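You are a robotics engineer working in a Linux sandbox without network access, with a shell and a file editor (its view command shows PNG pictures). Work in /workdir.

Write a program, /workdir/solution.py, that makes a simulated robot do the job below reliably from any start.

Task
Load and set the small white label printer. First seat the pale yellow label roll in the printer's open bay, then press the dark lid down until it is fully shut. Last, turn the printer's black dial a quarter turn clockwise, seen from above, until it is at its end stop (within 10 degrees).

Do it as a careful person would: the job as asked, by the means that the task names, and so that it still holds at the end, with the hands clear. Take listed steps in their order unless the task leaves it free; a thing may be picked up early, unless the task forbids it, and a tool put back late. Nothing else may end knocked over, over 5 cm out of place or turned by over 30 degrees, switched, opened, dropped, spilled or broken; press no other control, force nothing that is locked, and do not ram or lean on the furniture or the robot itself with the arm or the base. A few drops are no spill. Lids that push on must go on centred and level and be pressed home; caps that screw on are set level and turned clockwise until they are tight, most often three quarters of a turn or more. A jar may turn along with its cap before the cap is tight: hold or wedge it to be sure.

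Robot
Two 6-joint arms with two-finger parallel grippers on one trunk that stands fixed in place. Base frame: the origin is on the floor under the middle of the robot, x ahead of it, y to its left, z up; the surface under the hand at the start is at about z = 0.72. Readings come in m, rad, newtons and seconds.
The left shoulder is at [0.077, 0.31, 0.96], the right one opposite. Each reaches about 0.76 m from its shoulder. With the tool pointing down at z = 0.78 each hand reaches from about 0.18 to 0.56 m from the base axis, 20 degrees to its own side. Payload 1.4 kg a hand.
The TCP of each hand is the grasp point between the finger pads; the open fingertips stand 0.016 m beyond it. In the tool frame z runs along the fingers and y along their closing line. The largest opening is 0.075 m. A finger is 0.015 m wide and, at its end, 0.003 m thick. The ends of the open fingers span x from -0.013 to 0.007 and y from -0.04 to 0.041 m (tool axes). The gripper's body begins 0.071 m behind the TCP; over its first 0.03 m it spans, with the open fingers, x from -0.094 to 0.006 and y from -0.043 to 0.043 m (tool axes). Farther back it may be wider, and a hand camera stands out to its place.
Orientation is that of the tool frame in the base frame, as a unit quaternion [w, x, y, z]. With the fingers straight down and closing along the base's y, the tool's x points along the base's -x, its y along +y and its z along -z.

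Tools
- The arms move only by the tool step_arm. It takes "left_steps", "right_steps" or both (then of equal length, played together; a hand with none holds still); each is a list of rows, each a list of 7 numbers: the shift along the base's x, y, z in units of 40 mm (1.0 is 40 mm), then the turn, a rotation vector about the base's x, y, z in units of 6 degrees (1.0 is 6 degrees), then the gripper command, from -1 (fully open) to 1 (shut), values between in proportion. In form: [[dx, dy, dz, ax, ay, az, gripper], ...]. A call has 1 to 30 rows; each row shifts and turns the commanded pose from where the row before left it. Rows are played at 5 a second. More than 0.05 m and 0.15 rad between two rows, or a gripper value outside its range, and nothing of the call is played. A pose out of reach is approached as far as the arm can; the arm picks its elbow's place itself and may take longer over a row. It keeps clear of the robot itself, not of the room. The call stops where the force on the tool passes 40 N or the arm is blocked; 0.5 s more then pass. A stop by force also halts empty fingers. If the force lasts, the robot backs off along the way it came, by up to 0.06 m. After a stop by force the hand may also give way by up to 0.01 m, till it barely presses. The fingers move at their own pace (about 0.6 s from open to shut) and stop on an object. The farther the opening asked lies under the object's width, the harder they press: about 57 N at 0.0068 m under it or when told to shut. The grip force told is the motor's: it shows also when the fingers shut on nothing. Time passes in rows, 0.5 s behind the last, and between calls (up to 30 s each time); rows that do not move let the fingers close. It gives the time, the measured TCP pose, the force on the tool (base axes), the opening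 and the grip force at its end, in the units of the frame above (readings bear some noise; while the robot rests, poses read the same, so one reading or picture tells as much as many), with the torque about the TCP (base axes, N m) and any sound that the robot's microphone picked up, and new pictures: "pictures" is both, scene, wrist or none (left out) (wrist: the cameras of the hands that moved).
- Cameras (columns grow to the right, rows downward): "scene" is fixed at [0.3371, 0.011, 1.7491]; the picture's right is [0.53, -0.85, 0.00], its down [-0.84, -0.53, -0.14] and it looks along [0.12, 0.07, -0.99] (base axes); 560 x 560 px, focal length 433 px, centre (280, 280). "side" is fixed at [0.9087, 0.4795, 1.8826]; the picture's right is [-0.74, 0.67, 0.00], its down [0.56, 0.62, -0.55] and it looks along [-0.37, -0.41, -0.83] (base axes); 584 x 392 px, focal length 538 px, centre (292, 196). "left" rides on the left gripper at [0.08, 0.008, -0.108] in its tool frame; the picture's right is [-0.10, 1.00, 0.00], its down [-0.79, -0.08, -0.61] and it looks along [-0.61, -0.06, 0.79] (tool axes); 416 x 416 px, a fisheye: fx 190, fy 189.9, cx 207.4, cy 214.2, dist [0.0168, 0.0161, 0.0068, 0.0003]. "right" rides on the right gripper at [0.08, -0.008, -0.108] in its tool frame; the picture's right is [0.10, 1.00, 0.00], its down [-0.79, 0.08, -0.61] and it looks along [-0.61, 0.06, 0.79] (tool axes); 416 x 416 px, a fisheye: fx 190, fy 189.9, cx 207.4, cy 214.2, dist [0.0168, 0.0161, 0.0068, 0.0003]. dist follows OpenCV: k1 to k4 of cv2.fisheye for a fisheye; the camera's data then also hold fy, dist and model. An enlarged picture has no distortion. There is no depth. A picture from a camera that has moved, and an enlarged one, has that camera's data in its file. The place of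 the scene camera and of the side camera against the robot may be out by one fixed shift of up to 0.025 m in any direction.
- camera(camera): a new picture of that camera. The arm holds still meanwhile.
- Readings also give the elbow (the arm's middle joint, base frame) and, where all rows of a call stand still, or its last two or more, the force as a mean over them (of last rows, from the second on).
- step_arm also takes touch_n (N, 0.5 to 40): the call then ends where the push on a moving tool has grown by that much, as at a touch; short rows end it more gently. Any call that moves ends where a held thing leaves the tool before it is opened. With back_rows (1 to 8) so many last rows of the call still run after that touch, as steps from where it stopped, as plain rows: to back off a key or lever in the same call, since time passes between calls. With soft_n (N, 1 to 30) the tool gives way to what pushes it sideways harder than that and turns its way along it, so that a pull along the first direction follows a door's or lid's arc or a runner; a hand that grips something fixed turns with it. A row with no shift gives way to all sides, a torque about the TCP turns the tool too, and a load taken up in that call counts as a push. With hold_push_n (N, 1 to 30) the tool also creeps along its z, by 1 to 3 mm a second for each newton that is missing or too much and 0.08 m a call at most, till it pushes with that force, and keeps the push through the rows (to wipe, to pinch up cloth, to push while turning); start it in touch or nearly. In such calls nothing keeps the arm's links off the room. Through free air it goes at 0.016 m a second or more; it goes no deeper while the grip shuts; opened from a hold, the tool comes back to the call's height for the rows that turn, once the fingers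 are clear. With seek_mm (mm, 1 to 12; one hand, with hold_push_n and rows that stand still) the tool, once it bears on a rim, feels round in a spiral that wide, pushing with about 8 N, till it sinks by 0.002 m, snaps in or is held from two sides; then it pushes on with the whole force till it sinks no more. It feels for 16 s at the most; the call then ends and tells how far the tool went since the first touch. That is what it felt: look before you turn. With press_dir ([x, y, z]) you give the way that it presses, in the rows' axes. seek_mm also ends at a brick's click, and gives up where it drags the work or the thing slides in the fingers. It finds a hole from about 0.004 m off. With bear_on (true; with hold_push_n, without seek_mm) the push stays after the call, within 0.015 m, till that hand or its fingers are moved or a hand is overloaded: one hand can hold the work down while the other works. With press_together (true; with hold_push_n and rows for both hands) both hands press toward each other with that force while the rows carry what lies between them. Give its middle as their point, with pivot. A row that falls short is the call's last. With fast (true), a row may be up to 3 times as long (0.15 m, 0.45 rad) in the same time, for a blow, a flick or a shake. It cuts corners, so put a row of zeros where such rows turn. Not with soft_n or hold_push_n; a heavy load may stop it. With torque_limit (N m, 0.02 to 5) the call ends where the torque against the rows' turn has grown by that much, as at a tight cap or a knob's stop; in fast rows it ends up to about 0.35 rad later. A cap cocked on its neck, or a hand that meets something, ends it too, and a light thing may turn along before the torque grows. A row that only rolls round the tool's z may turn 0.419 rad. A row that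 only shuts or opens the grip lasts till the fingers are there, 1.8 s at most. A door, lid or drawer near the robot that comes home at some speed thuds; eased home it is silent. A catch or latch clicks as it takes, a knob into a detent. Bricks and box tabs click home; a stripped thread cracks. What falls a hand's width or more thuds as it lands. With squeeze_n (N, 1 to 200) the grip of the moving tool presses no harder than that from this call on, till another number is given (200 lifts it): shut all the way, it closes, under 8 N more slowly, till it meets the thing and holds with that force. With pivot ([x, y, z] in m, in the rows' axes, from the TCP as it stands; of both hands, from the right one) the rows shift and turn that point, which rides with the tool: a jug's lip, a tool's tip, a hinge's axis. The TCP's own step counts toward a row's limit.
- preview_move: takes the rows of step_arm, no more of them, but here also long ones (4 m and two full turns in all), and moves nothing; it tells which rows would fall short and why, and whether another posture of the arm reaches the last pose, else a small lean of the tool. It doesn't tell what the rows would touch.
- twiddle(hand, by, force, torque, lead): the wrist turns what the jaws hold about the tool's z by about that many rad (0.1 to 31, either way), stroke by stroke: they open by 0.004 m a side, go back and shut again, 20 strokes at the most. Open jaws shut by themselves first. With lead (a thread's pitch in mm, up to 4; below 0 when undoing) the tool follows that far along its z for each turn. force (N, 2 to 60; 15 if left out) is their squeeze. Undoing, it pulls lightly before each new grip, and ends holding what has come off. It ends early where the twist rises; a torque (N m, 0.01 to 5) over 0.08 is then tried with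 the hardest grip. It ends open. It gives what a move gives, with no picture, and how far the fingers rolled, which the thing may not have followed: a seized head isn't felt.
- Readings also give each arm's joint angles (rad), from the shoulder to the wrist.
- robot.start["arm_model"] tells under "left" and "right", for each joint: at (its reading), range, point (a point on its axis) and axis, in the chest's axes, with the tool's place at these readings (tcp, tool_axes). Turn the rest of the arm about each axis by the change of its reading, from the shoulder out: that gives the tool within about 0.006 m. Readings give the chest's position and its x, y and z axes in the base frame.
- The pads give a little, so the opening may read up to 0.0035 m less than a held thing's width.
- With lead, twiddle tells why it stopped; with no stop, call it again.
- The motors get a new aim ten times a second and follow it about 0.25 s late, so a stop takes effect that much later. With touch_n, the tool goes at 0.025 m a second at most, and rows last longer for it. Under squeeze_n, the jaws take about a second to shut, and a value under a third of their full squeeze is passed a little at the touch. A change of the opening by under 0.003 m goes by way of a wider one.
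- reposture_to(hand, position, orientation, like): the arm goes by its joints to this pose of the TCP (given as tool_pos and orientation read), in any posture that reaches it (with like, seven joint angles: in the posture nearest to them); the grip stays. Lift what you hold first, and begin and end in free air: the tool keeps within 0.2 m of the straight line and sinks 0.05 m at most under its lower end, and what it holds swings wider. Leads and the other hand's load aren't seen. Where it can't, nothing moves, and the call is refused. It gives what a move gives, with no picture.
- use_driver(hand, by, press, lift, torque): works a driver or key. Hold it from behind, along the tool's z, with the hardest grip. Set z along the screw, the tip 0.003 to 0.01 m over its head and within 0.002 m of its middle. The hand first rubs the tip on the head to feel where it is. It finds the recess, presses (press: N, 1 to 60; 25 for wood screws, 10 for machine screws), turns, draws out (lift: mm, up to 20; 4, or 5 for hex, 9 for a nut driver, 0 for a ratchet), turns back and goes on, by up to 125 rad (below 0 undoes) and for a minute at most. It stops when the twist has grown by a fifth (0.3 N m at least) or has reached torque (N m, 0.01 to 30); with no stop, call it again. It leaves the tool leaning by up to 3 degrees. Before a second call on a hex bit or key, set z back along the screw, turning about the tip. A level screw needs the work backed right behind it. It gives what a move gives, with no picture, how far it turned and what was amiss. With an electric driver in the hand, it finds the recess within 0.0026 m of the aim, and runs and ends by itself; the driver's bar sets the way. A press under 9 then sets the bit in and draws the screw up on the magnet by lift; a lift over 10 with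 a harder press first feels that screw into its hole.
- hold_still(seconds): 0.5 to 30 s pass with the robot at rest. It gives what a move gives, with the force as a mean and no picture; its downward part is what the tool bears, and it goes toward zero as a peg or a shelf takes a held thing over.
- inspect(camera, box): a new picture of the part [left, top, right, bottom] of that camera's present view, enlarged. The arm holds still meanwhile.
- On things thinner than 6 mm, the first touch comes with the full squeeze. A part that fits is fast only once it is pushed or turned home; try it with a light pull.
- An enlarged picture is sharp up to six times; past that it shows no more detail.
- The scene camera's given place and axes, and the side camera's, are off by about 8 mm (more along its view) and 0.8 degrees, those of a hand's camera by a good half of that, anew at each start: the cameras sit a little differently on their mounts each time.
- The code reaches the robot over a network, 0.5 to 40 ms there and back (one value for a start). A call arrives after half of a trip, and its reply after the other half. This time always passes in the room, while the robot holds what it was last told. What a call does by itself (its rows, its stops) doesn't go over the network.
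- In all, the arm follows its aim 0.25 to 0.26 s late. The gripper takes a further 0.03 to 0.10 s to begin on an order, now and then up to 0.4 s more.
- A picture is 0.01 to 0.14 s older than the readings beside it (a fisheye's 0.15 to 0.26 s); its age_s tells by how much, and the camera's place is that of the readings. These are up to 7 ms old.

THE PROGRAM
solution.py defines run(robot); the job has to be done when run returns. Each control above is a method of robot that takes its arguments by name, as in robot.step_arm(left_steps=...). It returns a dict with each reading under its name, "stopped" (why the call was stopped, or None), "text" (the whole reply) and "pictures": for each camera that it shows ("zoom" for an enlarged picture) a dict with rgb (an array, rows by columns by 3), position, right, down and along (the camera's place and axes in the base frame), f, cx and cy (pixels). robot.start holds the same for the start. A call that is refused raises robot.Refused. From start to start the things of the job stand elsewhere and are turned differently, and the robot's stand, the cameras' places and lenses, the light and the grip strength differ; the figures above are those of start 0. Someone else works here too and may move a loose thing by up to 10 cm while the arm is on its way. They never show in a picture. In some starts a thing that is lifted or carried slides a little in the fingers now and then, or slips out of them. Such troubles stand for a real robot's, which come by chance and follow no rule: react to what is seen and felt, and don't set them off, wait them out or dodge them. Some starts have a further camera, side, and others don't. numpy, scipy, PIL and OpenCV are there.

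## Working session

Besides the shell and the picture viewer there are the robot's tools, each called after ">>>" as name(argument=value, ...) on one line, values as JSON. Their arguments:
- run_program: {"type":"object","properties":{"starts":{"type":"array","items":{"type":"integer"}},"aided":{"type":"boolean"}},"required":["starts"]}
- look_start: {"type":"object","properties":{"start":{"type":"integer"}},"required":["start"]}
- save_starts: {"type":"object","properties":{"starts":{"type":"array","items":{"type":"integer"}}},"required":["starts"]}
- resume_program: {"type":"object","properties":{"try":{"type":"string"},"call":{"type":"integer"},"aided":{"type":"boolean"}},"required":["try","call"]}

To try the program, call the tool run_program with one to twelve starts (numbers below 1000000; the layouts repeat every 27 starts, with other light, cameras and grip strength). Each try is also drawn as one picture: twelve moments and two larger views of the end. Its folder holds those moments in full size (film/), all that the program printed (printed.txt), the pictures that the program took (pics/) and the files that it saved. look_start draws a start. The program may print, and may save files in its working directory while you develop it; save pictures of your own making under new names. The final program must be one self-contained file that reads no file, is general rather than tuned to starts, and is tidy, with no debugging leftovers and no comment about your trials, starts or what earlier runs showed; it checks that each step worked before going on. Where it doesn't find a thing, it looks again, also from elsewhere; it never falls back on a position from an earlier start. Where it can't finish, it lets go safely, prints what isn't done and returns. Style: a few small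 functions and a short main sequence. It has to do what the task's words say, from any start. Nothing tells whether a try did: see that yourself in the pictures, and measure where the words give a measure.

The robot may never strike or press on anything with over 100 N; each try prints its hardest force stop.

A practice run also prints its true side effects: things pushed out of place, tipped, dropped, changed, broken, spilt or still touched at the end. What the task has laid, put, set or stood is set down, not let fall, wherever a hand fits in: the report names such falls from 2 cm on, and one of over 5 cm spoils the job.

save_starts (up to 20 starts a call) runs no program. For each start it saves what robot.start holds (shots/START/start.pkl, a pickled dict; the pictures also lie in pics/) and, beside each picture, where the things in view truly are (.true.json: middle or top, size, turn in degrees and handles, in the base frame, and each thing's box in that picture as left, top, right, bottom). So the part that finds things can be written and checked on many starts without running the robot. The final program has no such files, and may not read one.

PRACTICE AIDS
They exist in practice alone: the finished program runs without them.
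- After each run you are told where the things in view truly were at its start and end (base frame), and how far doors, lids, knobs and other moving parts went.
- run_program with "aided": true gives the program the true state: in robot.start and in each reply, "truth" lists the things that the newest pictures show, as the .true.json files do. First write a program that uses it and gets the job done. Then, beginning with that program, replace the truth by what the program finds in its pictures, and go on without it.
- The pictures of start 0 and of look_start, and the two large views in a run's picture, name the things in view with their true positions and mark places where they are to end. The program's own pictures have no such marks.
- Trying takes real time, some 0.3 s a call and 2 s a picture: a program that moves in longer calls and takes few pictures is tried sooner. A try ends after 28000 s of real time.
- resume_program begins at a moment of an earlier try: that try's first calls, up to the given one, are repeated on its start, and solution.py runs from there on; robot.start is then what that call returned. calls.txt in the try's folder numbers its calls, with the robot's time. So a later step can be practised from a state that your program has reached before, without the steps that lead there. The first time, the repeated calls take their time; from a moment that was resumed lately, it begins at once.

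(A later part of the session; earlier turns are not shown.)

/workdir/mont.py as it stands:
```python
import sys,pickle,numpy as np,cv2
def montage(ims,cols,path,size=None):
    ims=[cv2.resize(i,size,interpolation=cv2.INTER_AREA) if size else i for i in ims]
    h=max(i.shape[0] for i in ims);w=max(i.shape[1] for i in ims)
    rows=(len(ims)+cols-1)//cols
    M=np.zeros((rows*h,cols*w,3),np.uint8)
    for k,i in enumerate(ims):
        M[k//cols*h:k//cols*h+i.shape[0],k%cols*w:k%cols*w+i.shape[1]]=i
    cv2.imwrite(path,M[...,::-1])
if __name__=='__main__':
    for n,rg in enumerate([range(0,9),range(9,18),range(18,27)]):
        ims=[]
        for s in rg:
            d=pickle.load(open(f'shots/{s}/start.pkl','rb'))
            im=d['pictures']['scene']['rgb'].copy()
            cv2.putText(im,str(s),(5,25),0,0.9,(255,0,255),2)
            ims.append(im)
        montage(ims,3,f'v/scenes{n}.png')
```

```bash
cd /workdir && grep -v '^   mv' runs/011_start9/log.txt | cut -c1-200; echo; sed -n '/read_dial/,$p' runs/011_start2/log.txt | cut -c1-220
```

```text
   TRUE scene [(' roll', [0.527, 0.053, 0.742], -159.0, 0), ('l lid', 105.0), (' dial', -30.0)]
  find#0 printer q 0.71 [ 0.5673 -0.1002  0.7325] yaw -134.7 nh 18 f 704 cpu 5.5
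  overview#1 scene [ 0.5677 -0.1005  0.7369] yaw -134.7 lid 105.0 [0.63, 0.5, 0.49, 0.53, 0.64]
  find#2 roll q 0.02 [ 0.5682 -0.0893  0.7715] yaw 0.0 nh 1 f 1767 cpu 0.9
  find#3 roll q 0.69 [0.5135 0.0398 0.7597] yaw -0.0 nh 1 f 704 cpu 1.5
SURVEY read_roll (array([-0.0616, -0.1372,  0.0225]), 135, False)
   TRUE left [(' roll', [0.527, 0.053, 0.742], -159.0, 0), ('l lid', 105.0), (' dial', -30.0), ('inter', [0.581, -0.086, 0.759], -135.0, 0)]
  find#4 printer q 0.65 [ 0.5806 -0.0889  0.7188] yaw -134.9 nh 1 f 190 cpu 2.1
  sighted [ 0.5814 -0.0877  0.72  ] dz 0.0012 skew [-0.4  0.1  0.1]
  plan tilt 52 heading -28 radial -28 slack 0.169 0.005 [0.     0.0425 0.0345] turn -0
   TRUE left [(' roll', [0.527, 0.053, 0.742], -159.0, 0), ('l lid', 105.0), (' dial', -30.0), ('inter', [0.581, -0.086, 0.759], -135.0, 0)]
  find#5 roll q 0.73 [0.5285 0.0547 0.7426] yaw 0.0 nh 1 f 190 cpu 1.8
  plan tilt 52 heading -28 radial -28 slack 0.169 0.005 [0.     0.0425 0.0345] turn -0
   TRUE left [(' roll', [0.527, 0.053, 0.742], -159.0, 0), ('l lid', 105.0), (' dial', -30.0), ('inter', [0.581, -0.086, 0.759], -135.0, 0)]
  find#6 roll q 0.72 [0.5287 0.0541 0.7414] yaw -0.0 nh 1 f 190 cpu 1.4
  plan tilt 52 heading -28 radial -28 slack 0.168 0.005 [0.     0.0425 0.0345] turn -0
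   TRUE left [(' roll', [0.527, 0.053, 0.742], -159.0, 0), ('l lid', 105.0), (' dial', -30.0), ('inter', [0.581, -0.086, 0.759], -135.0, 0)]
  find#7 roll q 0.31 [0.5275 0.0545 0.7423] yaw -0.0 nh 1 f 190 cpu 0.6
   TRUE left [(' roll', [0.591, -0.094, 0.859], -175.0, 0), ('l lid', 105.0), (' dial', -30.0), ('inter', [0.581, -0.086, 0.759], -135.0, 0)]
  held#8 share 0.98 [ 0.3 -1.5 -0.6 -0.6 -0.1  0.1]
  held#9 share 0.98 [ 0.3 -1.5 -0.6 -0.6 -0.1  0.1]
  held#10 share 0.17 [ 0.  -1.3 -6.8 -0.5  0.1 -0.1]
  find#11 printer q 0.51 [ 0.5811 -0.0889  0.7213] yaw -134.7 nh 1 f 190 cpu 1.2
  sighted [ 0.5811 -0.0872  0.72  ] dz -0.0002 skew [-0.7  0.5  0.5]
   TRUE scene [(' roll', [0.615, -0.119, 0.754], -176.0, 0), ('l lid', 105.0), (' dial', -30.0)]
  find#12 printer q 0.71 [ 0.5672 -0.1003  0.7325] yaw -134.8 nh 18 f 704 cpu 5.0
  overview#13 scene [ 0.5669 -0.1005  0.7316] yaw -134.9 lid 0 [0.64, 0.48, 0.52, 0.51, 0.63]
  find#14 roll q 0.67 [ 0.6024 -0.1322  0.7739] yaw -0.0 nh 1 f 1767 cpu 0.4
SURVEY read_roll (array([-0.0027,  0.0475,  0.0345]), 135, False)
   TRUE scene [(' roll', [0.615, -0.119, 0.754], -176.0, 0), ('l lid', 105.0), (' dial', -30.0)]
  find#15 printer q 0.70 [ 0.5673 -0.1003  0.7323] yaw -134.8 nh 18 f 704 cpu 5.2
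  overview#16 scene [ 0.5669 -0.1006  0.7316] yaw -134.9 lid 0 [0.64, 0.48, 0.52, 0.51, 0.63]
SURVEY read_lid 0.0
   TRUE scene [(' roll', [0.615, -0.119, 0.754], -176.0, 0), ('l lid', 105.0), (' dial', -30.0)]
  find#17 printer q 0.71 [ 0.5672 -0.1003  0.7326] yaw -134.8 nh 18 f 704 cpu 5.3
  overview#18 scene [ 0.5669 -0.1005  0.7316] yaw -134.9 lid 0 [0.65, 0.48, 0.53, 0.51, 0.64]
  find#19 dial q 0.60 [ 0.548  -0.0446  0.78  ] yaw -105.7 nh 27 f 1767 cpu 0.6
SURVEY read_dial -29.2
   TRUE left [(' roll', [0.615, -0.119, 0.754], -176.0, 0), ('l lid', 105.0), (' dial', -30.0), ('inter', [0.581, -0.086, 0.759], -135.0, 0)]
  find#20 printer q 0.59 [ 0.5836 -0.0869  0.7169] yaw -134.5 nh 1 f 190 cpu 1.9
  sighted [ 0.5814 -0.0871  0.72  ] dz 0.0034 skew [-0.3  1.2  0.7]
   TRUE left [(' roll', [0.615, -0.119, 0.754], -176.0, 0), ('l lid', 105.0), (' dial', -30.0), ('inter', [0.581, -0.086, 0.759], -135.0, 0)]
  find#21 printer q 0.57 [ 0.5824 -0.0839  0.7216] yaw -134.5 nh 1 f 190 cpu 0.9
  sighted [ 0.5833 -0.0854  0.72  ] dz 0.0007 skew [0.3 0.3 0.7]
   TRUE scene [(' roll', [0.615, -0.118, 0.754], -175.0, 0), ('l lid', 105.0), (' dial', 60.0)]
  find#22 printer q 0.71 [ 0.5676 -0.0996  0.7327] yaw -134.5 nh 18 f 704 cpu 5.1
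  overview#23 scene [ 0.5671 -0.0998  0.7313] yaw -134.7 lid 105.0 [0.62, 0.49, 0.51, 0.51, 0.63]
  find#24 dial q 0.63 [ 0.5476 -0.0444  0.7797] yaw 164.5 nh 27 f 1767 cpu 0.5
SURVEY read_dial 60.8
Done: the roll is seated, the lid is shut and the dial is at its stop.

SURVEY read_dial -30.3
   mv l t 159.2 [0.5638 0.0551 0.8745] err [-0.2 -0.8  5. ] [-0.6  0.1  0.3] lag [0 0 0 0 0 0] F [-4.3  2.6  0.2] M [-0.04  0.02  0.01] w 0.0239 0.2 slack 0.040  
   TRUE left [(' roll', [0.605, -0.039, 0.754], -151.0, 0), ('l lid', -0.0), (' dial', -30.0), ('inter', [0.581, -0.015, 0.759], -135.0, 0)]
  find#25 printer q 0.70 [ 0.5796 -0.0208  0.7166] yaw -134.4 nh 1 f 190 cpu 1.9
  sighted [ 0.582  -0.0194  0.72  ] dz -0.0003 skew [-0.5  0.8  0.1]
   mv l t 162.4 [0.5582 0.0378 0.8326] err [2.3 0.2 8.6] [-0.7 -0.6 -0.1] lag [0 0 0 0 0 0] F [-3.8  2.9  1. ] M [-0.01  0.04  0.  ] w 0.0239 0.1 slack 0.041  
   mv l t 163.6 [0.5562 0.0374 0.8216] err [ 0.3 -0.2 -2.4] [ 0.1  0.4 -0.1] lag [-2  0 -7  1  0  0] F [-3.2  2.5  0.6] M [ 0.01  0.   -0.04] w 0.0239 0.0 slack 0.039  
   TRUE left [(' roll', [0.605, -0.039, 0.754], -151.0, 0), ('l lid', -0.0), (' dial', -30.0), ('inter', [0.581, -0.015, 0.759], -135.0, 0)]
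  find#26 printer q 0.65 [ 0.5821 -0.0202  0.7207] yaw -134.7 nh 1 f 190 cpu 1.0
  sighted [ 0.5823 -0.02    0.72  ] dz -0.0009 skew [-0.6  0.7  0.2]
   mv l t 165.7 [0.559  0.0349 0.7964] err [ 2.9 -2.1  2.3] [ 0.1 -0.2 -0.2] lag [-2  0 -7  1  0  0] F [ 0.2 -0.9  2.3] M [-0.01  0.04 -0.04] w 0.0239 0.0 slack 0.042  
   mv l t 166.9 [0.5591 0.0348 0.7963] err [ 3.  -2.2  2.2] [-0.1 -0.4  0.1] lag [-4  1 -9  1  1  0] F [ 4.7 -2.9  2.9] M [ 0.07  0.14 -0.09] w 0.024 0.4 slack 0.043  
   mv l t 168.0 [0.5589 0.0352 0.7963] err [ 2.8 -1.8  2.2] [-0.5 -0.9  0. ] lag [ -6   3 -10   1   1   0] F [ 4.8 -2.3  3.1] M [ 0.07  0.07 -0.04] w 0.024 0.3 slack 0.045  
   mv l t 169.1 [0.5589 0.0354 0.796 ] err [ 2.8 -1.6  1.9] [-0.5 -0.9  0.2] lag [ -9   5 -12   1   2   0] F [1.6 0.5 2.7] M [ 0.   -0.09 -0.04] w 0.0239 0.1 slack 0.045  
   mv l t 170.3 [0.5589 0.0355 0.7959] err [ 2.8 -1.5  1.8] [-0.5 -0.9  0.2] lag [-11   6 -14   1   2   0] F [0.3 0.4 2.4] M [-0.01 -0.07 -0.01] w 0.0239 0.1 slack 0.045  
   mv l t 172.2 [0.5589 0.0366 0.7959] err [0.6 0.8 0.4] [ 0.  -0.2 -0.1] lag [-13   7 -15   2   3   0] F [1.2 0.1 2.3] M [-0.04 -0.07  0.  ] w 0.0077 1.2 slack 0.046  
   mv l t 173.8 [0.5594 0.0378 0.7962] err [ 2.8 -0.3  2.1] [ 0.3 -0.5  0.6] lag [-13   7 -15   2   3   0] F [ 4.7 -1.9  3.3] M [0.06 0.04 0.05] w 0.0079 0.8 slack 0.045  
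   mv l t 175.3 [0.5595 0.0386 0.7961] err [ 2.3 -0.5  2. ] [ 0.  -1.   0.5] lag [-13   7 -15   2   3   0] F [-0.9  1.3  1.8] M [ 0.02 -0.08  0.1 ] w 0.0079 0.5 slack 0.045  
   mv l t 176.8 [0.5594 0.0397 0.7959] err [ 1.3 -0.3  1.8] [ 0.2 -0.6  0.3] lag [-13   7 -15   2   3   0] F [-4.3  1.5  1.4] M [ 0.02 -0.09  0.09] w 0.008 0.3 slack 0.039  
   mv l t 178.4 [0.5598 0.0402 0.7957] err [ 0.7 -0.5  1.6] [ 0.5 -0.5  0.1] lag [-13   7 -15   2   3   0] F [-7.1  2.7  1.5] M [ 0.04 -0.09  0.06] w 0.0079 0.5 slack 0.028  
   mv l t 179.9 [0.5596 0.0403 0.7961] err [ 0.1 -0.6  2. ] [ 0.3 -0.3  0.1] lag [-13   7 -15   2   3   0] F [-6.   3.1  1.5] M [ 0.   -0.06  0.03] w 0.008 0.6 slack 0.026  
   mv l t 182.0 [0.5594 0.0396 0.7964] err [-0.3 -1.6  2.4] [ 0.2  0.1 -0.1] lag [-13   7 -15   2   3   0] F [ 6.3 -2.8  4. ] M [ 0.16  0.42 -0.02] w 0.0073 42.4 slack 0.026  
   mv l t 183.5 [0.5589 0.0397 0.7963] err [-1.3 -1.9  2.4] [0.2 0.3 0.7] lag [-13   7 -15   2   3   0] F [-6.5  1.2  0.8] M [0.08 0.47 0.06] w 0.0081 44.0 slack 0.025  
   mv l t 185.1 [0.5617 0.039  0.7971] err [ 1.1 -3.2  3.5] [-0.3  0.5  1.2] lag [-13   7 -15   2   3   0] F [ 5.2 -2.8  3.5] M [0.09 0.16 0.31] w 0.0095 17.9 slack 0.023  
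   mv l t 187.0 [0.565  0.0373 0.7989] err [ 4.4 -4.9  5.3] [-0.6 -1.1 -0.5] lag [-13   7 -15   2   3   0] F [ 1.5 -1.6  2.9] M [-0.02 -0.01  0.04] w 0.0243 0.1 slack 0.024  
   mv l t 189.2 [0.5648 0.0391 0.8557] err [-15.4   5.2 -24.2] [ 2.1  4.2 -0.4] lag [-13   7 -15   2   3   0] F [ 3.3 -1.3 -0.8] M [ 0.    0.04 -0.01] w 0.0246 0.1 slack 0.025  
   mv l t 194.5 [0.2498 0.3254 1.019 ] err [-0.2 -4.6 -1. ] [-0.5  0.9 -0.2] lag [0 0 0 0 0 0] F [ 0.7 -0.7 -1.2] M [-0.04 -0.02  0.  ] w 0.0246 0.1 slack 0.146  
   TRUE scene [(' roll', [0.602, -0.044, 0.754], -154.0, 0), ('l lid', -0.0), (' dial', 60.0)]
  find#27 printer q 0.37 [ 0.5835 -0.0025  0.7262] yaw -137.1 nh 18 f 769 cpu 5.0
  find#28 printer q 0.76 [ 0.5835 -0.0021  0.7278] yaw -137.1 nh 18 f 769 cpu 4.8
  overview#29 scene [ 0.5834 -0.0033  0.7256] yaw -137.3 lid 0 [0.67, 0.56, 0.45, 0.34, 0.33]
  find#30 dial q 0.62 [0.5659 0.0538 0.774 ] yaw 162.6 nh 27 f 2291 cpu 0.7
SURVEY read_dial 60.1
Done: the roll is seated, the lid is shut and the dial is at its stop.
```

```bash
cd /workdir && sed -n '1,/read_lid/p' runs/011_start15/log.txt | cut -c1-250 | grep -v "find#\|held#" | head -60
```

```text
   mv l t 3.7 [0.2521 0.3311 1.0174] err [ 2.1  1.1 -2.6] [ 0.  -0.2 -0.2] lag [0 0 0 0 0 0] F [2.6 1.2 2.8] M [-0.07 -0.04 -0.04] w 0.0749 0.1 slack 0.148  
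   mv r t 6.0 [ 0.2521 -0.3309  1.0183] err [ 2.1 -0.9 -1.7] [-0.6 -0.5 -0.2] lag [0 0 0 0 0 0] F [ 2.4 -0.6  1.9] M [-0.09 -0.02 -0.05] w 0.075 0.1 slack 0.148  
   TRUE scene [(' roll', [0.584, 0.157, 0.742], -114.0, 0), ('l lid', 105.0), (' dial', -30.0)]
  overview#1 scene [0.5499 0.0294 0.715 ] yaw -134.0 lid 105.0 [0.31, 0.31, 0.3, 0.32, 0.41]
SURVEY read_roll (array([-0.1227, -0.0668,  0.0225]), 134, False)
   mv l t 26.1 [0.5028 0.0771 0.8936] err [-1.5  3.5  1.6] [0.5 0.4 0.8] lag [0 0 0 0 0 0] F [-5.   2.8  0.5] M [ 0.04 -0.01  0.06] w 0.0749 0.0 slack 0.084  
   TRUE left [(' roll', [0.584, 0.157, 0.742], -114.0, 0), ('l lid', 105.0), (' dial', -30.0), ('inter', [0.546, 0.02, 0.759], -135.0, 0)]
  sighted [0.5471 0.0152 0.72  ] dz -0.0014 skew [ 0.6  1.6 -3. ]
  plan tilt 32 heading 14 radial -16 slack 0.070 0.030 [0.     0.0365 0.0345] turn -0
   mv l t 31.5 [0.5844 0.1476 0.8866] err [ 0.  -2.2  4.9] [-0.3 -0.4 -0.6] lag [0 0 0 0 0 0] F [-7.2  3.3 -1. ] M [-0.01 -0.06 -0.06] w 0.0749 0.0 slack 0.047  
   TRUE left [(' roll', [0.584, 0.157, 0.742], -114.0, 0), ('l lid', 105.0), (' dial', -30.0), ('inter', [0.546, 0.02, 0.759], -135.0, 0)]
  plan tilt 32 heading -1 radial -16 slack 0.081 0.030 [0.     0.0365 0.0345] turn -0
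   mv l t 36.3 [0.5876 0.1523 0.8207] err [ 2.  -1.6  8.1] [-0.3 -1.   0.1] lag [0 0 0 0 0 0] F [-2.4 -0.7  0.5] M [0.04 0.02 0.01] w 0.0749 0.0 slack 0.075  
   TRUE left [(' roll', [0.584, 0.157, 0.742], -114.0, 0), ('l lid', 105.0), (' dial', -30.0), ('inter', [0.546, 0.02, 0.759], -135.0, 0)]
  plan tilt 32 heading -15 radial -15 slack 0.087 0.030 [0.     0.0365 0.0345] turn -0
   mv l t 40.4 [0.5867 0.1532 0.7722] err [ 2.2 -1.5  8.4] [-0.  -0.8  0.4] lag [0 0 0 0 0 0] F [-1.8  1.4  1.1] M [-0.02  0.    0.03] w 0.0749 0.0 slack 0.087  
   mv l t 41.5 [0.5846 0.1543 0.7636] err [ 0.1 -0.4 -0.2] [-0.2 -0.1 -0. ] lag [-2  1 -7  0  1  0] F [-2.5  0.2  2. ] M [ 0.01 -0.03  0.01] w 0.0749 0.1 slack 0.087  
   TRUE left [(' roll', [0.584, 0.157, 0.742], -114.0, 0), ('l lid', 105.0), (' dial', -30.0), ('inter', [0.546, 0.02, 0.759], -135.0, 0)]
   mv l t 44.0 [0.5836 0.1549 0.7626] err [-0.9  0.2 -1.2] [-0.   0.1 -0.2] lag [-2  1 -7  0  1  0] F [-4.   1.8  1.3] M [-0.02 -0.06  0.03] w 0.0508 50.9 slack 0.088  
   mv l t 45.8 [0.592  0.1528 0.7987] err [ -9.6   2.9 -21.5] [ 0.7  2.8 -0.3] lag [-2  1 -7  0  1  0] F [ 1.2 -0.5 -2.4] M [ 0.05 -0.06  0.01] w 0.0508 51.2 slack 0.088  
   mv l t 47.9 [0.5723 0.0676 0.891 ] err [0. 0. 0.] [0. 0. 0.] lag [0 0 0 0 0 0] F [ 6.1 -4.1  0.3] M [-0.07  0.02 -0.06] w 0.0 29.9 slack 0.050 stopped in row 8 (left hand): the held thing left the tool; the commanded pose is now the measured one 
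Looking again: the roll slipped out of the fingers
   mv l t 51.8 [0.2527 0.3326 1.0249] err [2.7 2.6 4.9] [-0.  -0.5  0.2] lag [0 0 0 0 0 0] F [ 2.4 -1.1  1.7] M [-0.05 -0.07  0.01] w 0.0 30.3 slack 0.144  
   TRUE scene [(' roll', [0.59, 0.139, 0.742], -114.0, 0), ('l lid', 105.0), (' dial', -30.0)]
  overview#9 scene [0.5499 0.0294 0.7151] yaw -134.1 lid 105.0 [0.3, 0.29, 0.29, 0.32, 0.4]
SURVEY read_roll (array([-0.1139, -0.05  ,  0.0225]), 134, False)
   mv l t 71.4 [0.5049 0.0787 0.8989] err [0.6 5.1 6.9] [-0.1 -0.2  0.6] lag [0 0 0 0 0 0] F [-3.2  1.3 -0.5] M [0.04 0.07 0.02] w 0.0751 0.0 slack 0.091  
   TRUE left [(' roll', [0.59, 0.139, 0.742], -114.0, 0), ('l lid', 105.0), (' dial', -30.0), ('inter', [0.546, 0.02, 0.759], -135.0, 0)]
  sighted [0.5472 0.0158 0.72  ] dz -0.0016 skew [ 0.5  1.8 -3. ]
  plan tilt 28 heading -3 radial -18 slack 0.055 0.014 [0.     0.0365 0.0345] turn 0
   mv l t 77.4 [0.5923 0.1352 0.8929] err [1.8 2.7 9.5] [-0.1 -1.1 -0.4] lag [0 0 0 0 0 0] F [-7.3  2.1 -0.9] M [-0.05 -0.05 -0.09] w 0.0751 0.1 slack 0.032  
   TRUE left [(' roll', [0.59, 0.139, 0.742], -114.0, 0), ('l lid', 105.0), (' dial', -30.0), ('inter', [0.546, 0.02, 0.759], -135.0, 0)]
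  plan tilt 30 heading -2 radial -17 slack 0.064 0.022 [0.     0.0365 0.0345] turn -0
   mv l t 81.6 [0.5941 0.1368 0.8275] err [ 3.   0.2 13.9] [-0.6 -1.1 -0.4] lag [0 0 0 0 0 0] F [-0.1 -0.4  2.3] M [-0.03  0.04 -0.01] w 0.0751 0.1 slack 0.057  
   TRUE left [(' roll', [0.645, 0.179, 0.742], -114.0, 0), ('l lid', 105.0), (' dial', -30.0), ('inter', [0.546, 0.02, 0.759], -135.0, 0)]
  plan tilt 32 heading -12 radial -12 slack 0.041 0.030 [0.     0.0365 0.0345] turn -0
   mv l t 86.1 [0.6369 0.1748 0.8897] err [-0.5  1.7  6.2] [-0.1 -0.9  0.4] lag [0 0 0 0 0 0] F [-7.9  1.1 -1.9] M [ 0.02 -0.04  0.06] w 0.0751 0.0 slack 0.034  
   TRUE left [(' roll', [0.645, 0.179, 0.742], -114.0, 0), ('l lid', 105.0), (' dial', -30.0), ('inter', [0.546, 0.02, 0.759], -135.0, 0)]
  plan tilt 32 heading -12 radial -12 slack 0.034 0.030 [0.     0.0365 0.0345] turn -0
   mv l t 90.5 [0.6457 0.1803 0.8229] err [0.4 2.6 9. ] [-0.1 -0.6  0.2] lag [0 0 0 0 0 0] F [-3.9  0.1 -0.4] M [0.   0.04 0.  ] w 0.0751 0.0 slack 0.034  
   TRUE left [(' roll', [0.645, 0.179, 0.742], -114.0, 0), ('l lid', 105.0), (' dial', -30.0), ('inter', [0.546, 0.02, 0.759], -135.0, 0)]
  plan tilt 32 heading -12 radial -12 slack 0.033 0.030 [0.     0.0365 0.0345] turn -0
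   mv l t 94.6 [0.6496 0.1793 0.7759] err [ 3.5  1.  12.2] [-0.3 -1.2  0.2] lag [0 0 0 0 0 0] F [-2.8  0.2  3.3] M [0.01 0.03 0.05] w 0.0751 0.1 slack 0.034  
   mv l t 95.7 [0.6465 0.1801 0.765 ] err [0.4 1.8 1.3] [-0.1 -0.1  0.2] lag [ -3  -1 -10   0   1   0] F [-6.4  1.5  1.3] M [-0.03 -0.02  0.06] w 0.0751 0.0 slack 0.034  
   TRUE left [(' roll', [0.645, 0.179, 0.742], -114.0, 0), ('l lid', 105.0), (' dial', -30.0), ('inter', [0.546, 0.02, 0.759], -135.0, 0)]
   mv l t 98.4 [0.6468 0.1793 0.7648] err [0.7 1.  1.1] [-0.2  0.   0.2] lag [ -3  -1 -10   0   1   0] F [-2.1 -0.3  1.6] M [0.04 0.02 0.05] w 0.0509 51.3 slack 0.033  
   mv l t 100.2 [0.6532 0.1784 0.7966] err [ -8.8   3.6 -22.7] [0.5 2.8 0.1] lag [ -3  -1 -10   0   1   0] F [-1.8  0.1 -3. ] M [ 0.01 -0.09 -0.03] w 0.0509 50.9 slack 0.033  
   mv l t 103.1 [0.5531 0.0133 0.8774] err [-2.4  5.4 -6.3] [0.5 0.8 0.6] lag [0 0 0 0 0 0] F [-3.2  0.5 -2.1] M [-0.01 -0.04  0.03] w 0.0509 51.2 slack 0.035  
   TRUE left [(' roll', [0.551, 0.018, 0.853], -145.0, 1), ('l lid', 105.0), (' dial', -30.0), ('inter', [0.546, 0.02, 0.759], -135.0, 0)]
  sighted [0.5479 0.0168 0.72  ] dz -0.0038 skew [-0.7  2.2 -2.7]
   mv l t 106.1 [ 0.5734 -0.0023  0.8588] err [-0.3  6.   3.9] [ 0.3 -0.3  0.5] lag [0 0 0 0 0 0] F [-7.8  4.4 -2.2] M [ 0.   -0.06  0.03] w 0.0509 51.0 slack 0.020  
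   mv l t 107.2 [ 0.5743 -0.0065  0.8565] err [0.6 1.8 1.6] [-0.1  0.   0.2] lag [ 0 -5 -3  0  0  0] F [-7.6  5.4 -1.9] M [ 0.   -0.07  0.04] w 0.0509 50.4 slack 0.017  
   mv l t 108.6 [ 0.5742 -0.0078  0.8199] err [0.5 0.5 5. ] [-0.3  0.  -0.1] lag [ 0 -5 -3  0  0  0] F [-1.   1.2  0.9] M [0.06 0.06 0.  ] w 0.0509 50.7 slack 0.025  
   mv l t 109.7 [ 0.5741 -0.0077  0.8163] err [0.4 0.6 1.4] [-0.3  0.  -0.1] lag [ 0 -5 -7  0  0  0] F [0.  0.3 1. ] M [0.05 0.   0.02] w 0.0509 51.0 slack 0.026  
   mv l t 110.8 [ 0.574  -0.0078  0.7867] err [ 0.3  0.5 -0.2] [-0.1  0.1  0.1] lag [ 0 -5 -7  0  0  0] F [0.4 0.1 0.5] M [0.06 0.02 0.02] w 0.0509 50.5 slack 0.029  
   mv l t 112.0 [ 0.5758 -0.0088  0.7764] err [ 2.1 -0.5  3.5] [-0.5 -0.4  0. ] lag [ 0 -5 -7  0  0  0] F [ 2.5 -0.5  0.9] M [0.09 0.12 0.03] w 0.0509 50.9 slack 0.031  
   mv l t 113.9 [ 0.5755 -0.009   0.7755] err [ 1.8 -0.7  2.6] [-0.3 -0.3  0.1] lag [ 0 -5 -7  0  0  0] F [-5.3  2.4  1.8] M [ 0.    0.02 -0.04] w 0.0617 0.0 slack 0.030  
   mv l t 116.2 [ 0.592  -0.0181  0.8505] err [ -0.2   0.8 -12.1] [0.2 0.7 0. ] lag [ 0 -5 -7  0  0  0] F [ 6.  -3.7  0.1] M [-0.02  0.03 -0.04] w 0.0617 0.2 slack 0.030  
   mv l t 120.8 [0.2502 0.3329 1.0206] err [0.2 2.9 0.6] [-0.1  0.1  0.8] lag [0 0 0 0 0 0] F [ 0.  -0.9 -1.3] M [-0.02 -0.04  0.05] w 0.0617 0.1 slack 0.146  
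   TRUE scene [(' roll', [0.575, -0.003, 0.754], -146.0, 0), ('l lid', 105.0), (' dial', -30.0)]
```

```bash
cd /workdir && for s in 9 15; do sed -n '/read_dial/,$p' runs/011_start$s/log.txt | grep "^   mv\|overview" | cut -c1-190; echo; done; grep overview runs/011_start2/log.txt runs/011_start15/log.txt | cut -c1-150; cat > zm.py <<'E'
import sys,glob,cv2,re
from mont import montage
ims=[]
for a in sys.argv[1:]:
    run,ks=a.split(':')
    for k in ks.split(','): ims.append(cv2.imread(glob.glob(f'runs/{run}/fit{int(k):02d}.jpg')[0])[...,::-1])
n=len(ims);cols=2 if n<=4 else 3 if n<=9 else 4
s=min(800,1700//cols)
montage(ims,cols,'v/fits.png',(s,s))
E
ls runs/011_start15 | tail -8
```

```text
   mv l t 116.8 [ 0.5431 -0.0432  0.8742] err [-3.4  1.7  4.7] [-0.3 -0.   0.4] lag [0 0 0 0 0 0] F [-5.   4.3  0.2] M [-0.03  0.04 -0.05] w 0.0239 0.1 slack 0.046  
   mv l t 120.1 [ 0.5514 -0.0318  0.8282] err [-2.4 -2.3  4.9] [-0.  -0.2  0.6] lag [0 0 0 0 0 0] F [-3.7  2.5 -0.3] M [-0.02  0.01  0.03] w 0.0239 0.0 slack 0.037  
   mv l t 121.2 [ 0.5526 -0.0323  0.8252] err [-1.2 -2.8  1.9] [ 0.1 -0.4 -0.1] lag [ 2  2 -4  0  0  0] F [-3.   1.3  0.2] M [0.06 0.   0.04] w 0.0239 0.0 slack 0.037  
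   mv l t 123.3 [ 0.554  -0.0295  0.7957] err [-1.7 -1.7  2.4] [-0.2 -0.2 -0.4] lag [ 2  2 -4  0  0  0] F [-2.9  1.2  1.9] M [0.02 0.01 0.06] w 0.0239 0.1 slack 0.038  
   mv l t 124.5 [ 0.5556 -0.0294  0.795 ] err [-0.1 -1.6  1.7] [-0.1 -0.3 -0.3] lag [ 3  3 -6  0  0  0] F [-5.5  4.2  1.7] M [0.04 0.   0.08] w 0.0239 0.0 slack 0.037  
   mv l t 126.4 [ 0.5565 -0.0281  0.795 ] err [ 0.8 -0.3  1.7] [ 0.2 -0.3 -0.1] lag [ 3  3 -6  0  0  0] F [-6.4  3.8  2. ] M [ 0.06 -0.03  0.  ] w 0.0075 0.1 slack 0.036  
   mv l t 128.5 [ 0.5589 -0.0276  0.795 ] err [ 2.6 -1.3  1.7] [-0.  -0.6  0.1] lag [ 3  3 -6  0  0  0] F [-2.3  1.1  2.4] M [0.07 0.09 0.05] w 0.0075 0.1 slack 0.040  
   mv l t 130.5 [ 0.5603 -0.0274  0.7953] err [ 3.1 -2.5  2. ] [-0.2 -0.5 -0. ] lag [ 3  3 -6  0  0  0] F [-1.8  0.3  2. ] M [0.   0.   0.04] w 0.0074 0.2 slack 0.039  
   mv l t 132.1 [ 0.5609 -0.0269  0.7949] err [ 2.6 -3.1  1.6] [-0.6 -0.8 -0.1] lag [ 3  3 -6  0  0  0] F [-7.5  2.6  1. ] M [-0.01 -0.09  0.08] w 0.0075 0.2 slack 0.036  
   mv l t 133.6 [ 0.5614 -0.0266  0.7948] err [ 1.7 -3.6  1.5] [-0.3 -0.6 -0.1] lag [ 3  3 -6  0  0  0] F [-7.7  4.   1.3] M [-0.01 -0.11  0.04] w 0.0074 1.0 slack 0.025  
   mv l t 135.6 [ 0.5612 -0.0261  0.7954] err [ 1.2 -3.3  2.2] [-1.1  0.3  0. ] lag [ 3  3 -6  0  0  0] F [-2.8  0.6  1.2] M [-0.05  0.17  0.01] w 0.0078 8.5 slack 0.024  
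   mv l t 137.2 [ 0.5609 -0.0259  0.7956] err [ 0.6 -3.6  2.6] [-1.1  0.7  0.4] lag [ 3  3 -6  0  0  0] F [ 3.8 -3.   2.7] M [0.04 0.19 0.1 ] w 0.0085 13.3 slack 0.026  
   mv l t 138.7 [ 0.5606 -0.0256  0.7959] err [-0.4 -3.9  3.1] [-1.1  0.4  0.4] lag [ 3  3 -6  0  0  0] F [-3.7  0.7  1.5] M [0.07 0.13 0.07] w 0.0093 17.7 slack 0.026  
   mv l t 140.7 [ 0.5605 -0.025   0.7975] err [-1.1 -4.   5. ] [-1.1  1.3  1. ] lag [ 3  3 -6  0  0  0] F [-4.4 -0.3  1.5] M [-0.08  0.15  0.28] w 0.0099 27.1 slack 0.024  
   mv l t 143.1 [ 0.5611 -0.0268  0.8017] err [-0.5 -5.8  9.2] [-1.4  1.3  1.1] lag [ 3  3 -6  0  0  0] F [ 1.1 -1.   0.9] M [-0.02  0.05 -0.03] w 0.024 0.1 slack 0.023  
   mv l t 145.4 [ 0.5791 -0.0298  0.866 ] err [  0.3  -0.1 -16.3] [ 0.5  1.2 -0.3] lag [ 3  3 -6  0  0  0] F [ 5.9 -3.3 -0.6] M [ 0.02  0.   -0.01] w 0.024 0.0 slack 0.022  
   mv l t 150.9 [0.2501 0.328  1.0154] err [ 0.1 -2.  -4.6] [-0.1  0.6 -0.3] lag [0 0 0 0 0 0] F [ 0.4 -0.3 -1.3] M [-0.04  0.02  0.01] w 0.024 0.1 slack 0.150  
  overview#23 scene [ 0.5671 -0.0998  0.7313] yaw -134.7 lid 105.0 [0.62, 0.49, 0.51, 0.51, 0.63]

   mv l t 217.7 [0.526  0.0886 0.8749] err [-1.5  5.4  5.4] [-0.3 -0.2  0.5] lag [0 0 0 0 0 0] F [-6.   2.8 -0.3] M [-0.03  0.01  0.02] w 0.0234 0.0 slack 0.069  
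   mv l t 220.8 [0.5251 0.0794 0.8306] err [1.9 7.4 5.9] [-0.3 -1.   0.9] lag [0 0 0 0 0 0] F [-5.6  3.3  0.3] M [-0.03 -0.05 -0.02] w 0.0234 0.1 slack 0.059  
   mv l t 221.9 [0.523  0.0733 0.8249] err [-0.2  1.3  0.2] [-0.  -0.2 -0.1] lag [-2 -6 -5  0  1 -1] F [-6.   3.4  0. ] M [-0.02 -0.09  0.05] w 0.0234 0.0 slack 0.056  
   mv l t 224.1 [0.5247 0.0717 0.8   ] err [1.6 0.5 5.3] [ 0.  -0.6 -0.2] lag [-2 -6 -5  0  1 -1] F [0.  0.1 1.6] M [0.02 0.04 0.03] w 0.0234 0.1 slack 0.060  
   mv l t 225.2 [0.5238 0.0714 0.7964] err [0.7 0.2 1.7] [ 0.1 -0.1 -0.2] lag [-3 -6 -9  0  1 -1] F [-4.8  3.6  2. ] M [ 0.02 -0.04 -0.03] w 0.0236 0.1 slack 0.059  
   mv l t 227.3 [0.5241 0.0707 0.7965] err [ 1.  -0.5  1.8] [ 0.1 -0.1 -0.2] lag [-3 -6 -9  0  1 -1] F [-5.1  2.4  2.5] M [-0.09 -0.04 -0.01] w 0.0074 0.2 slack 0.059  
   mv l t 228.9 [0.5248 0.0712 0.7964] err [ 1.4 -0.7  1.7] [ 0.4 -0.2  0.6] lag [-3 -6 -9  0  1 -1] F [-4.6  2.2  2.7] M [ 0.06 -0.03  0.03] w 0.0074 0.9 slack 0.059  
   mv l t 230.4 [0.5253 0.0714 0.7963] err [ 1.4 -1.1  1.6] [ 0.3 -0.4  0.5] lag [-3 -6 -9  0  1 -1] F [-5.8  3.2  2.1] M [-0.01 -0.11  0.04] w 0.0074 0.1 slack 0.058  
   mv l t 232.5 [0.5265 0.0713 0.7964] err [ 2.1 -1.7  1.7] [-0.1 -0.5  0. ] lag [-3 -6 -9  0  1 -1] F [-1.8  0.7  1.3] M [0.07 0.01 0.08] w 0.0074 0.2 slack 0.055  
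   mv l t 234.6 [0.5275 0.0707 0.7964] err [ 2.5 -2.6  1.7] [-0.5 -0.3 -0. ] lag [-3 -6 -9  0  1 -1] F [ 0.6 -0.1  0.9] M [0.1  0.04 0.04] w 0.0078 0.3 slack 0.049  
   mv l t 236.6 [0.5274 0.0701 0.7961] err [ 1.7 -3.5  1.4] [-0.6 -0.3  0.1] lag [-3 -6 -9  0  1 -1] F [-1.8  0.7  0.1] M [0.08 0.05 0.03] w 0.0075 0.2 slack 0.042  
   mv l t 238.7 [0.527  0.0698 0.7959] err [ 0.5 -3.8  1.2] [-0.4  0.2 -0.4] lag [-3 -6 -9  0  1 -1] F [-4.8  2.   0.3] M [-0.02  0.06  0.  ] w 0.0075 0.1 slack 0.031  
   mv l t 240.7 [0.5274 0.0696 0.7956] err [ 0.5 -4.   0.9] [-0.5  0.6 -0.1] lag [-3 -6 -9  0  1 -1] F [ 3.9 -2.   2.9] M [0.09 0.03 0.01] w 0.0076 0.9 slack 0.024  
   mv l t 242.8 [0.527  0.0695 0.796 ] err [-0.2 -4.2  1.3] [-0.6  1.3  1.3] lag [-3 -6 -9  0  1 -1] F [-5.4  0.7  1.1] M [ 0.09 -0.06  0.3 ] w 0.0082 15.4 slack 0.022  
   mv l t 244.7 [0.5294 0.0682 0.7962] err [ 2.2 -5.5  1.5] [-0.9  0.6  0.2] lag [-3 -6 -9  0  1 -1] F [-3.6  1.1  0.9] M [ 0.05 -0.05  0.12] w 0.0236 0.1 slack 0.021  
   mv l t 246.8 [0.5415 0.0637 0.8615] err [ -4.5  -1.5 -16.1] [ 0.1  2.8 -0.3] lag [-3 -6 -9  0  1 -1] F [ 0.5  0.3 -1. ] M [-0.04 -0.01 -0.02] w 0.0236 0.2 slack 0.021  
   mv l t 252.0 [0.2502 0.3335 1.0199] err [ 0.2  3.5 -0.1] [-0.  -0.3  0.1] lag [0 0 0 0 0 0] F [-0.4 -0.1 -1.3] M [ 0.03 -0.04 -0.03] w 0.0236 0.0 slack 0.149  
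  overview#41 scene [0.5479 0.0276 0.7215] yaw -134.9 lid 0 [0.53, 0.44, 0.34, 0.22, 0.16]

runs/011_start2/log.txt:  overview#1 scene [0.5855 0.0023 0.7328] yaw -134.5 lid 105.0 [0.52, 0.48, 0.45, 0.5, 0.56]
runs/011_start2/log.txt:  overview#13 scene [0.5859 0.003  0.739 ] yaw -134.5 lid 105.0 [0.44, 0.42, 0.41, 0.47, 0.58]
runs/011_start2/log.txt:  overview#16 scene [0.5855 0.0021 0.7323] yaw -134.5 lid 105.0 [0.51, 0.48, 0.45, 0.47, 0.54]
runs/011_start2/log.txt:  overview#20 scene [5.845e-01 3.000e-04 7.254e-01] yaw -134.7 lid 0 [0.66, 0.53, 0.44, 0.33, 0.31]
runs/011_start2/log.txt:  overview#23 scene [5.845e-01 3.000e-04 7.253e-01] yaw -134.7 lid 0 [0.65, 0.53, 0.44, 0.33, 0.31]
runs/011_start2/log.txt:  overview#29 scene [ 0.5834 -0.0033  0.7256] yaw -137.3 lid 0 [0.67, 0.56, 0.45, 0.34, 0.33]
runs/011_start15/log.txt:  overview#1 scene [0.5499 0.0294 0.715 ] yaw -134.0 lid 105.0 [0.31, 0.31, 0.3, 0.32, 0.41]
runs/011_start15/log.txt:  overview#9 scene [0.5499 0.0294 0.7151] yaw -134.1 lid 105.0 [0.3, 0.29, 0.29, 0.32, 0.4]
runs/011_start15/log.txt:  overview#24 scene [0.5499 0.0294 0.7152] yaw -134.1 lid 105.0 [0.31, 0.29, 0.31, 0.3, 0.39]
runs/011_start15/log.txt:  overview#28 scene [0.55   0.0294 0.7154] yaw -134.0 lid 105.0 [0.32, 0.32, 0.31, 0.3, 0.4]
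runs/011_start15/log.txt:  overview#32 scene [0.548  0.0268 0.7207] yaw -134.9 lid 0 [0.48, 0.36, 0.33, 0.2, 0.14]
runs/011_start15/log.txt:  overview#35 scene [0.5479 0.0276 0.7214] yaw -134.9 lid 0 [0.52, 0.43, 0.33, 0.21, 0.16]
runs/011_start15/log.txt:  overview#41 scene [0.5479 0.0276 0.7215] yaw -134.9 lid 0 [0.53, 0.44, 0.34, 0.22, 0.16]
fit40.jpg
fit41.jpg
fit42.jpg
fits.pkl
log.txt
pics
printed.txt
solution.py
```

```bash
cd /workdir && python zm.py 011_start15:1,41 011_start2:29,13
```

```text
(no output)
```

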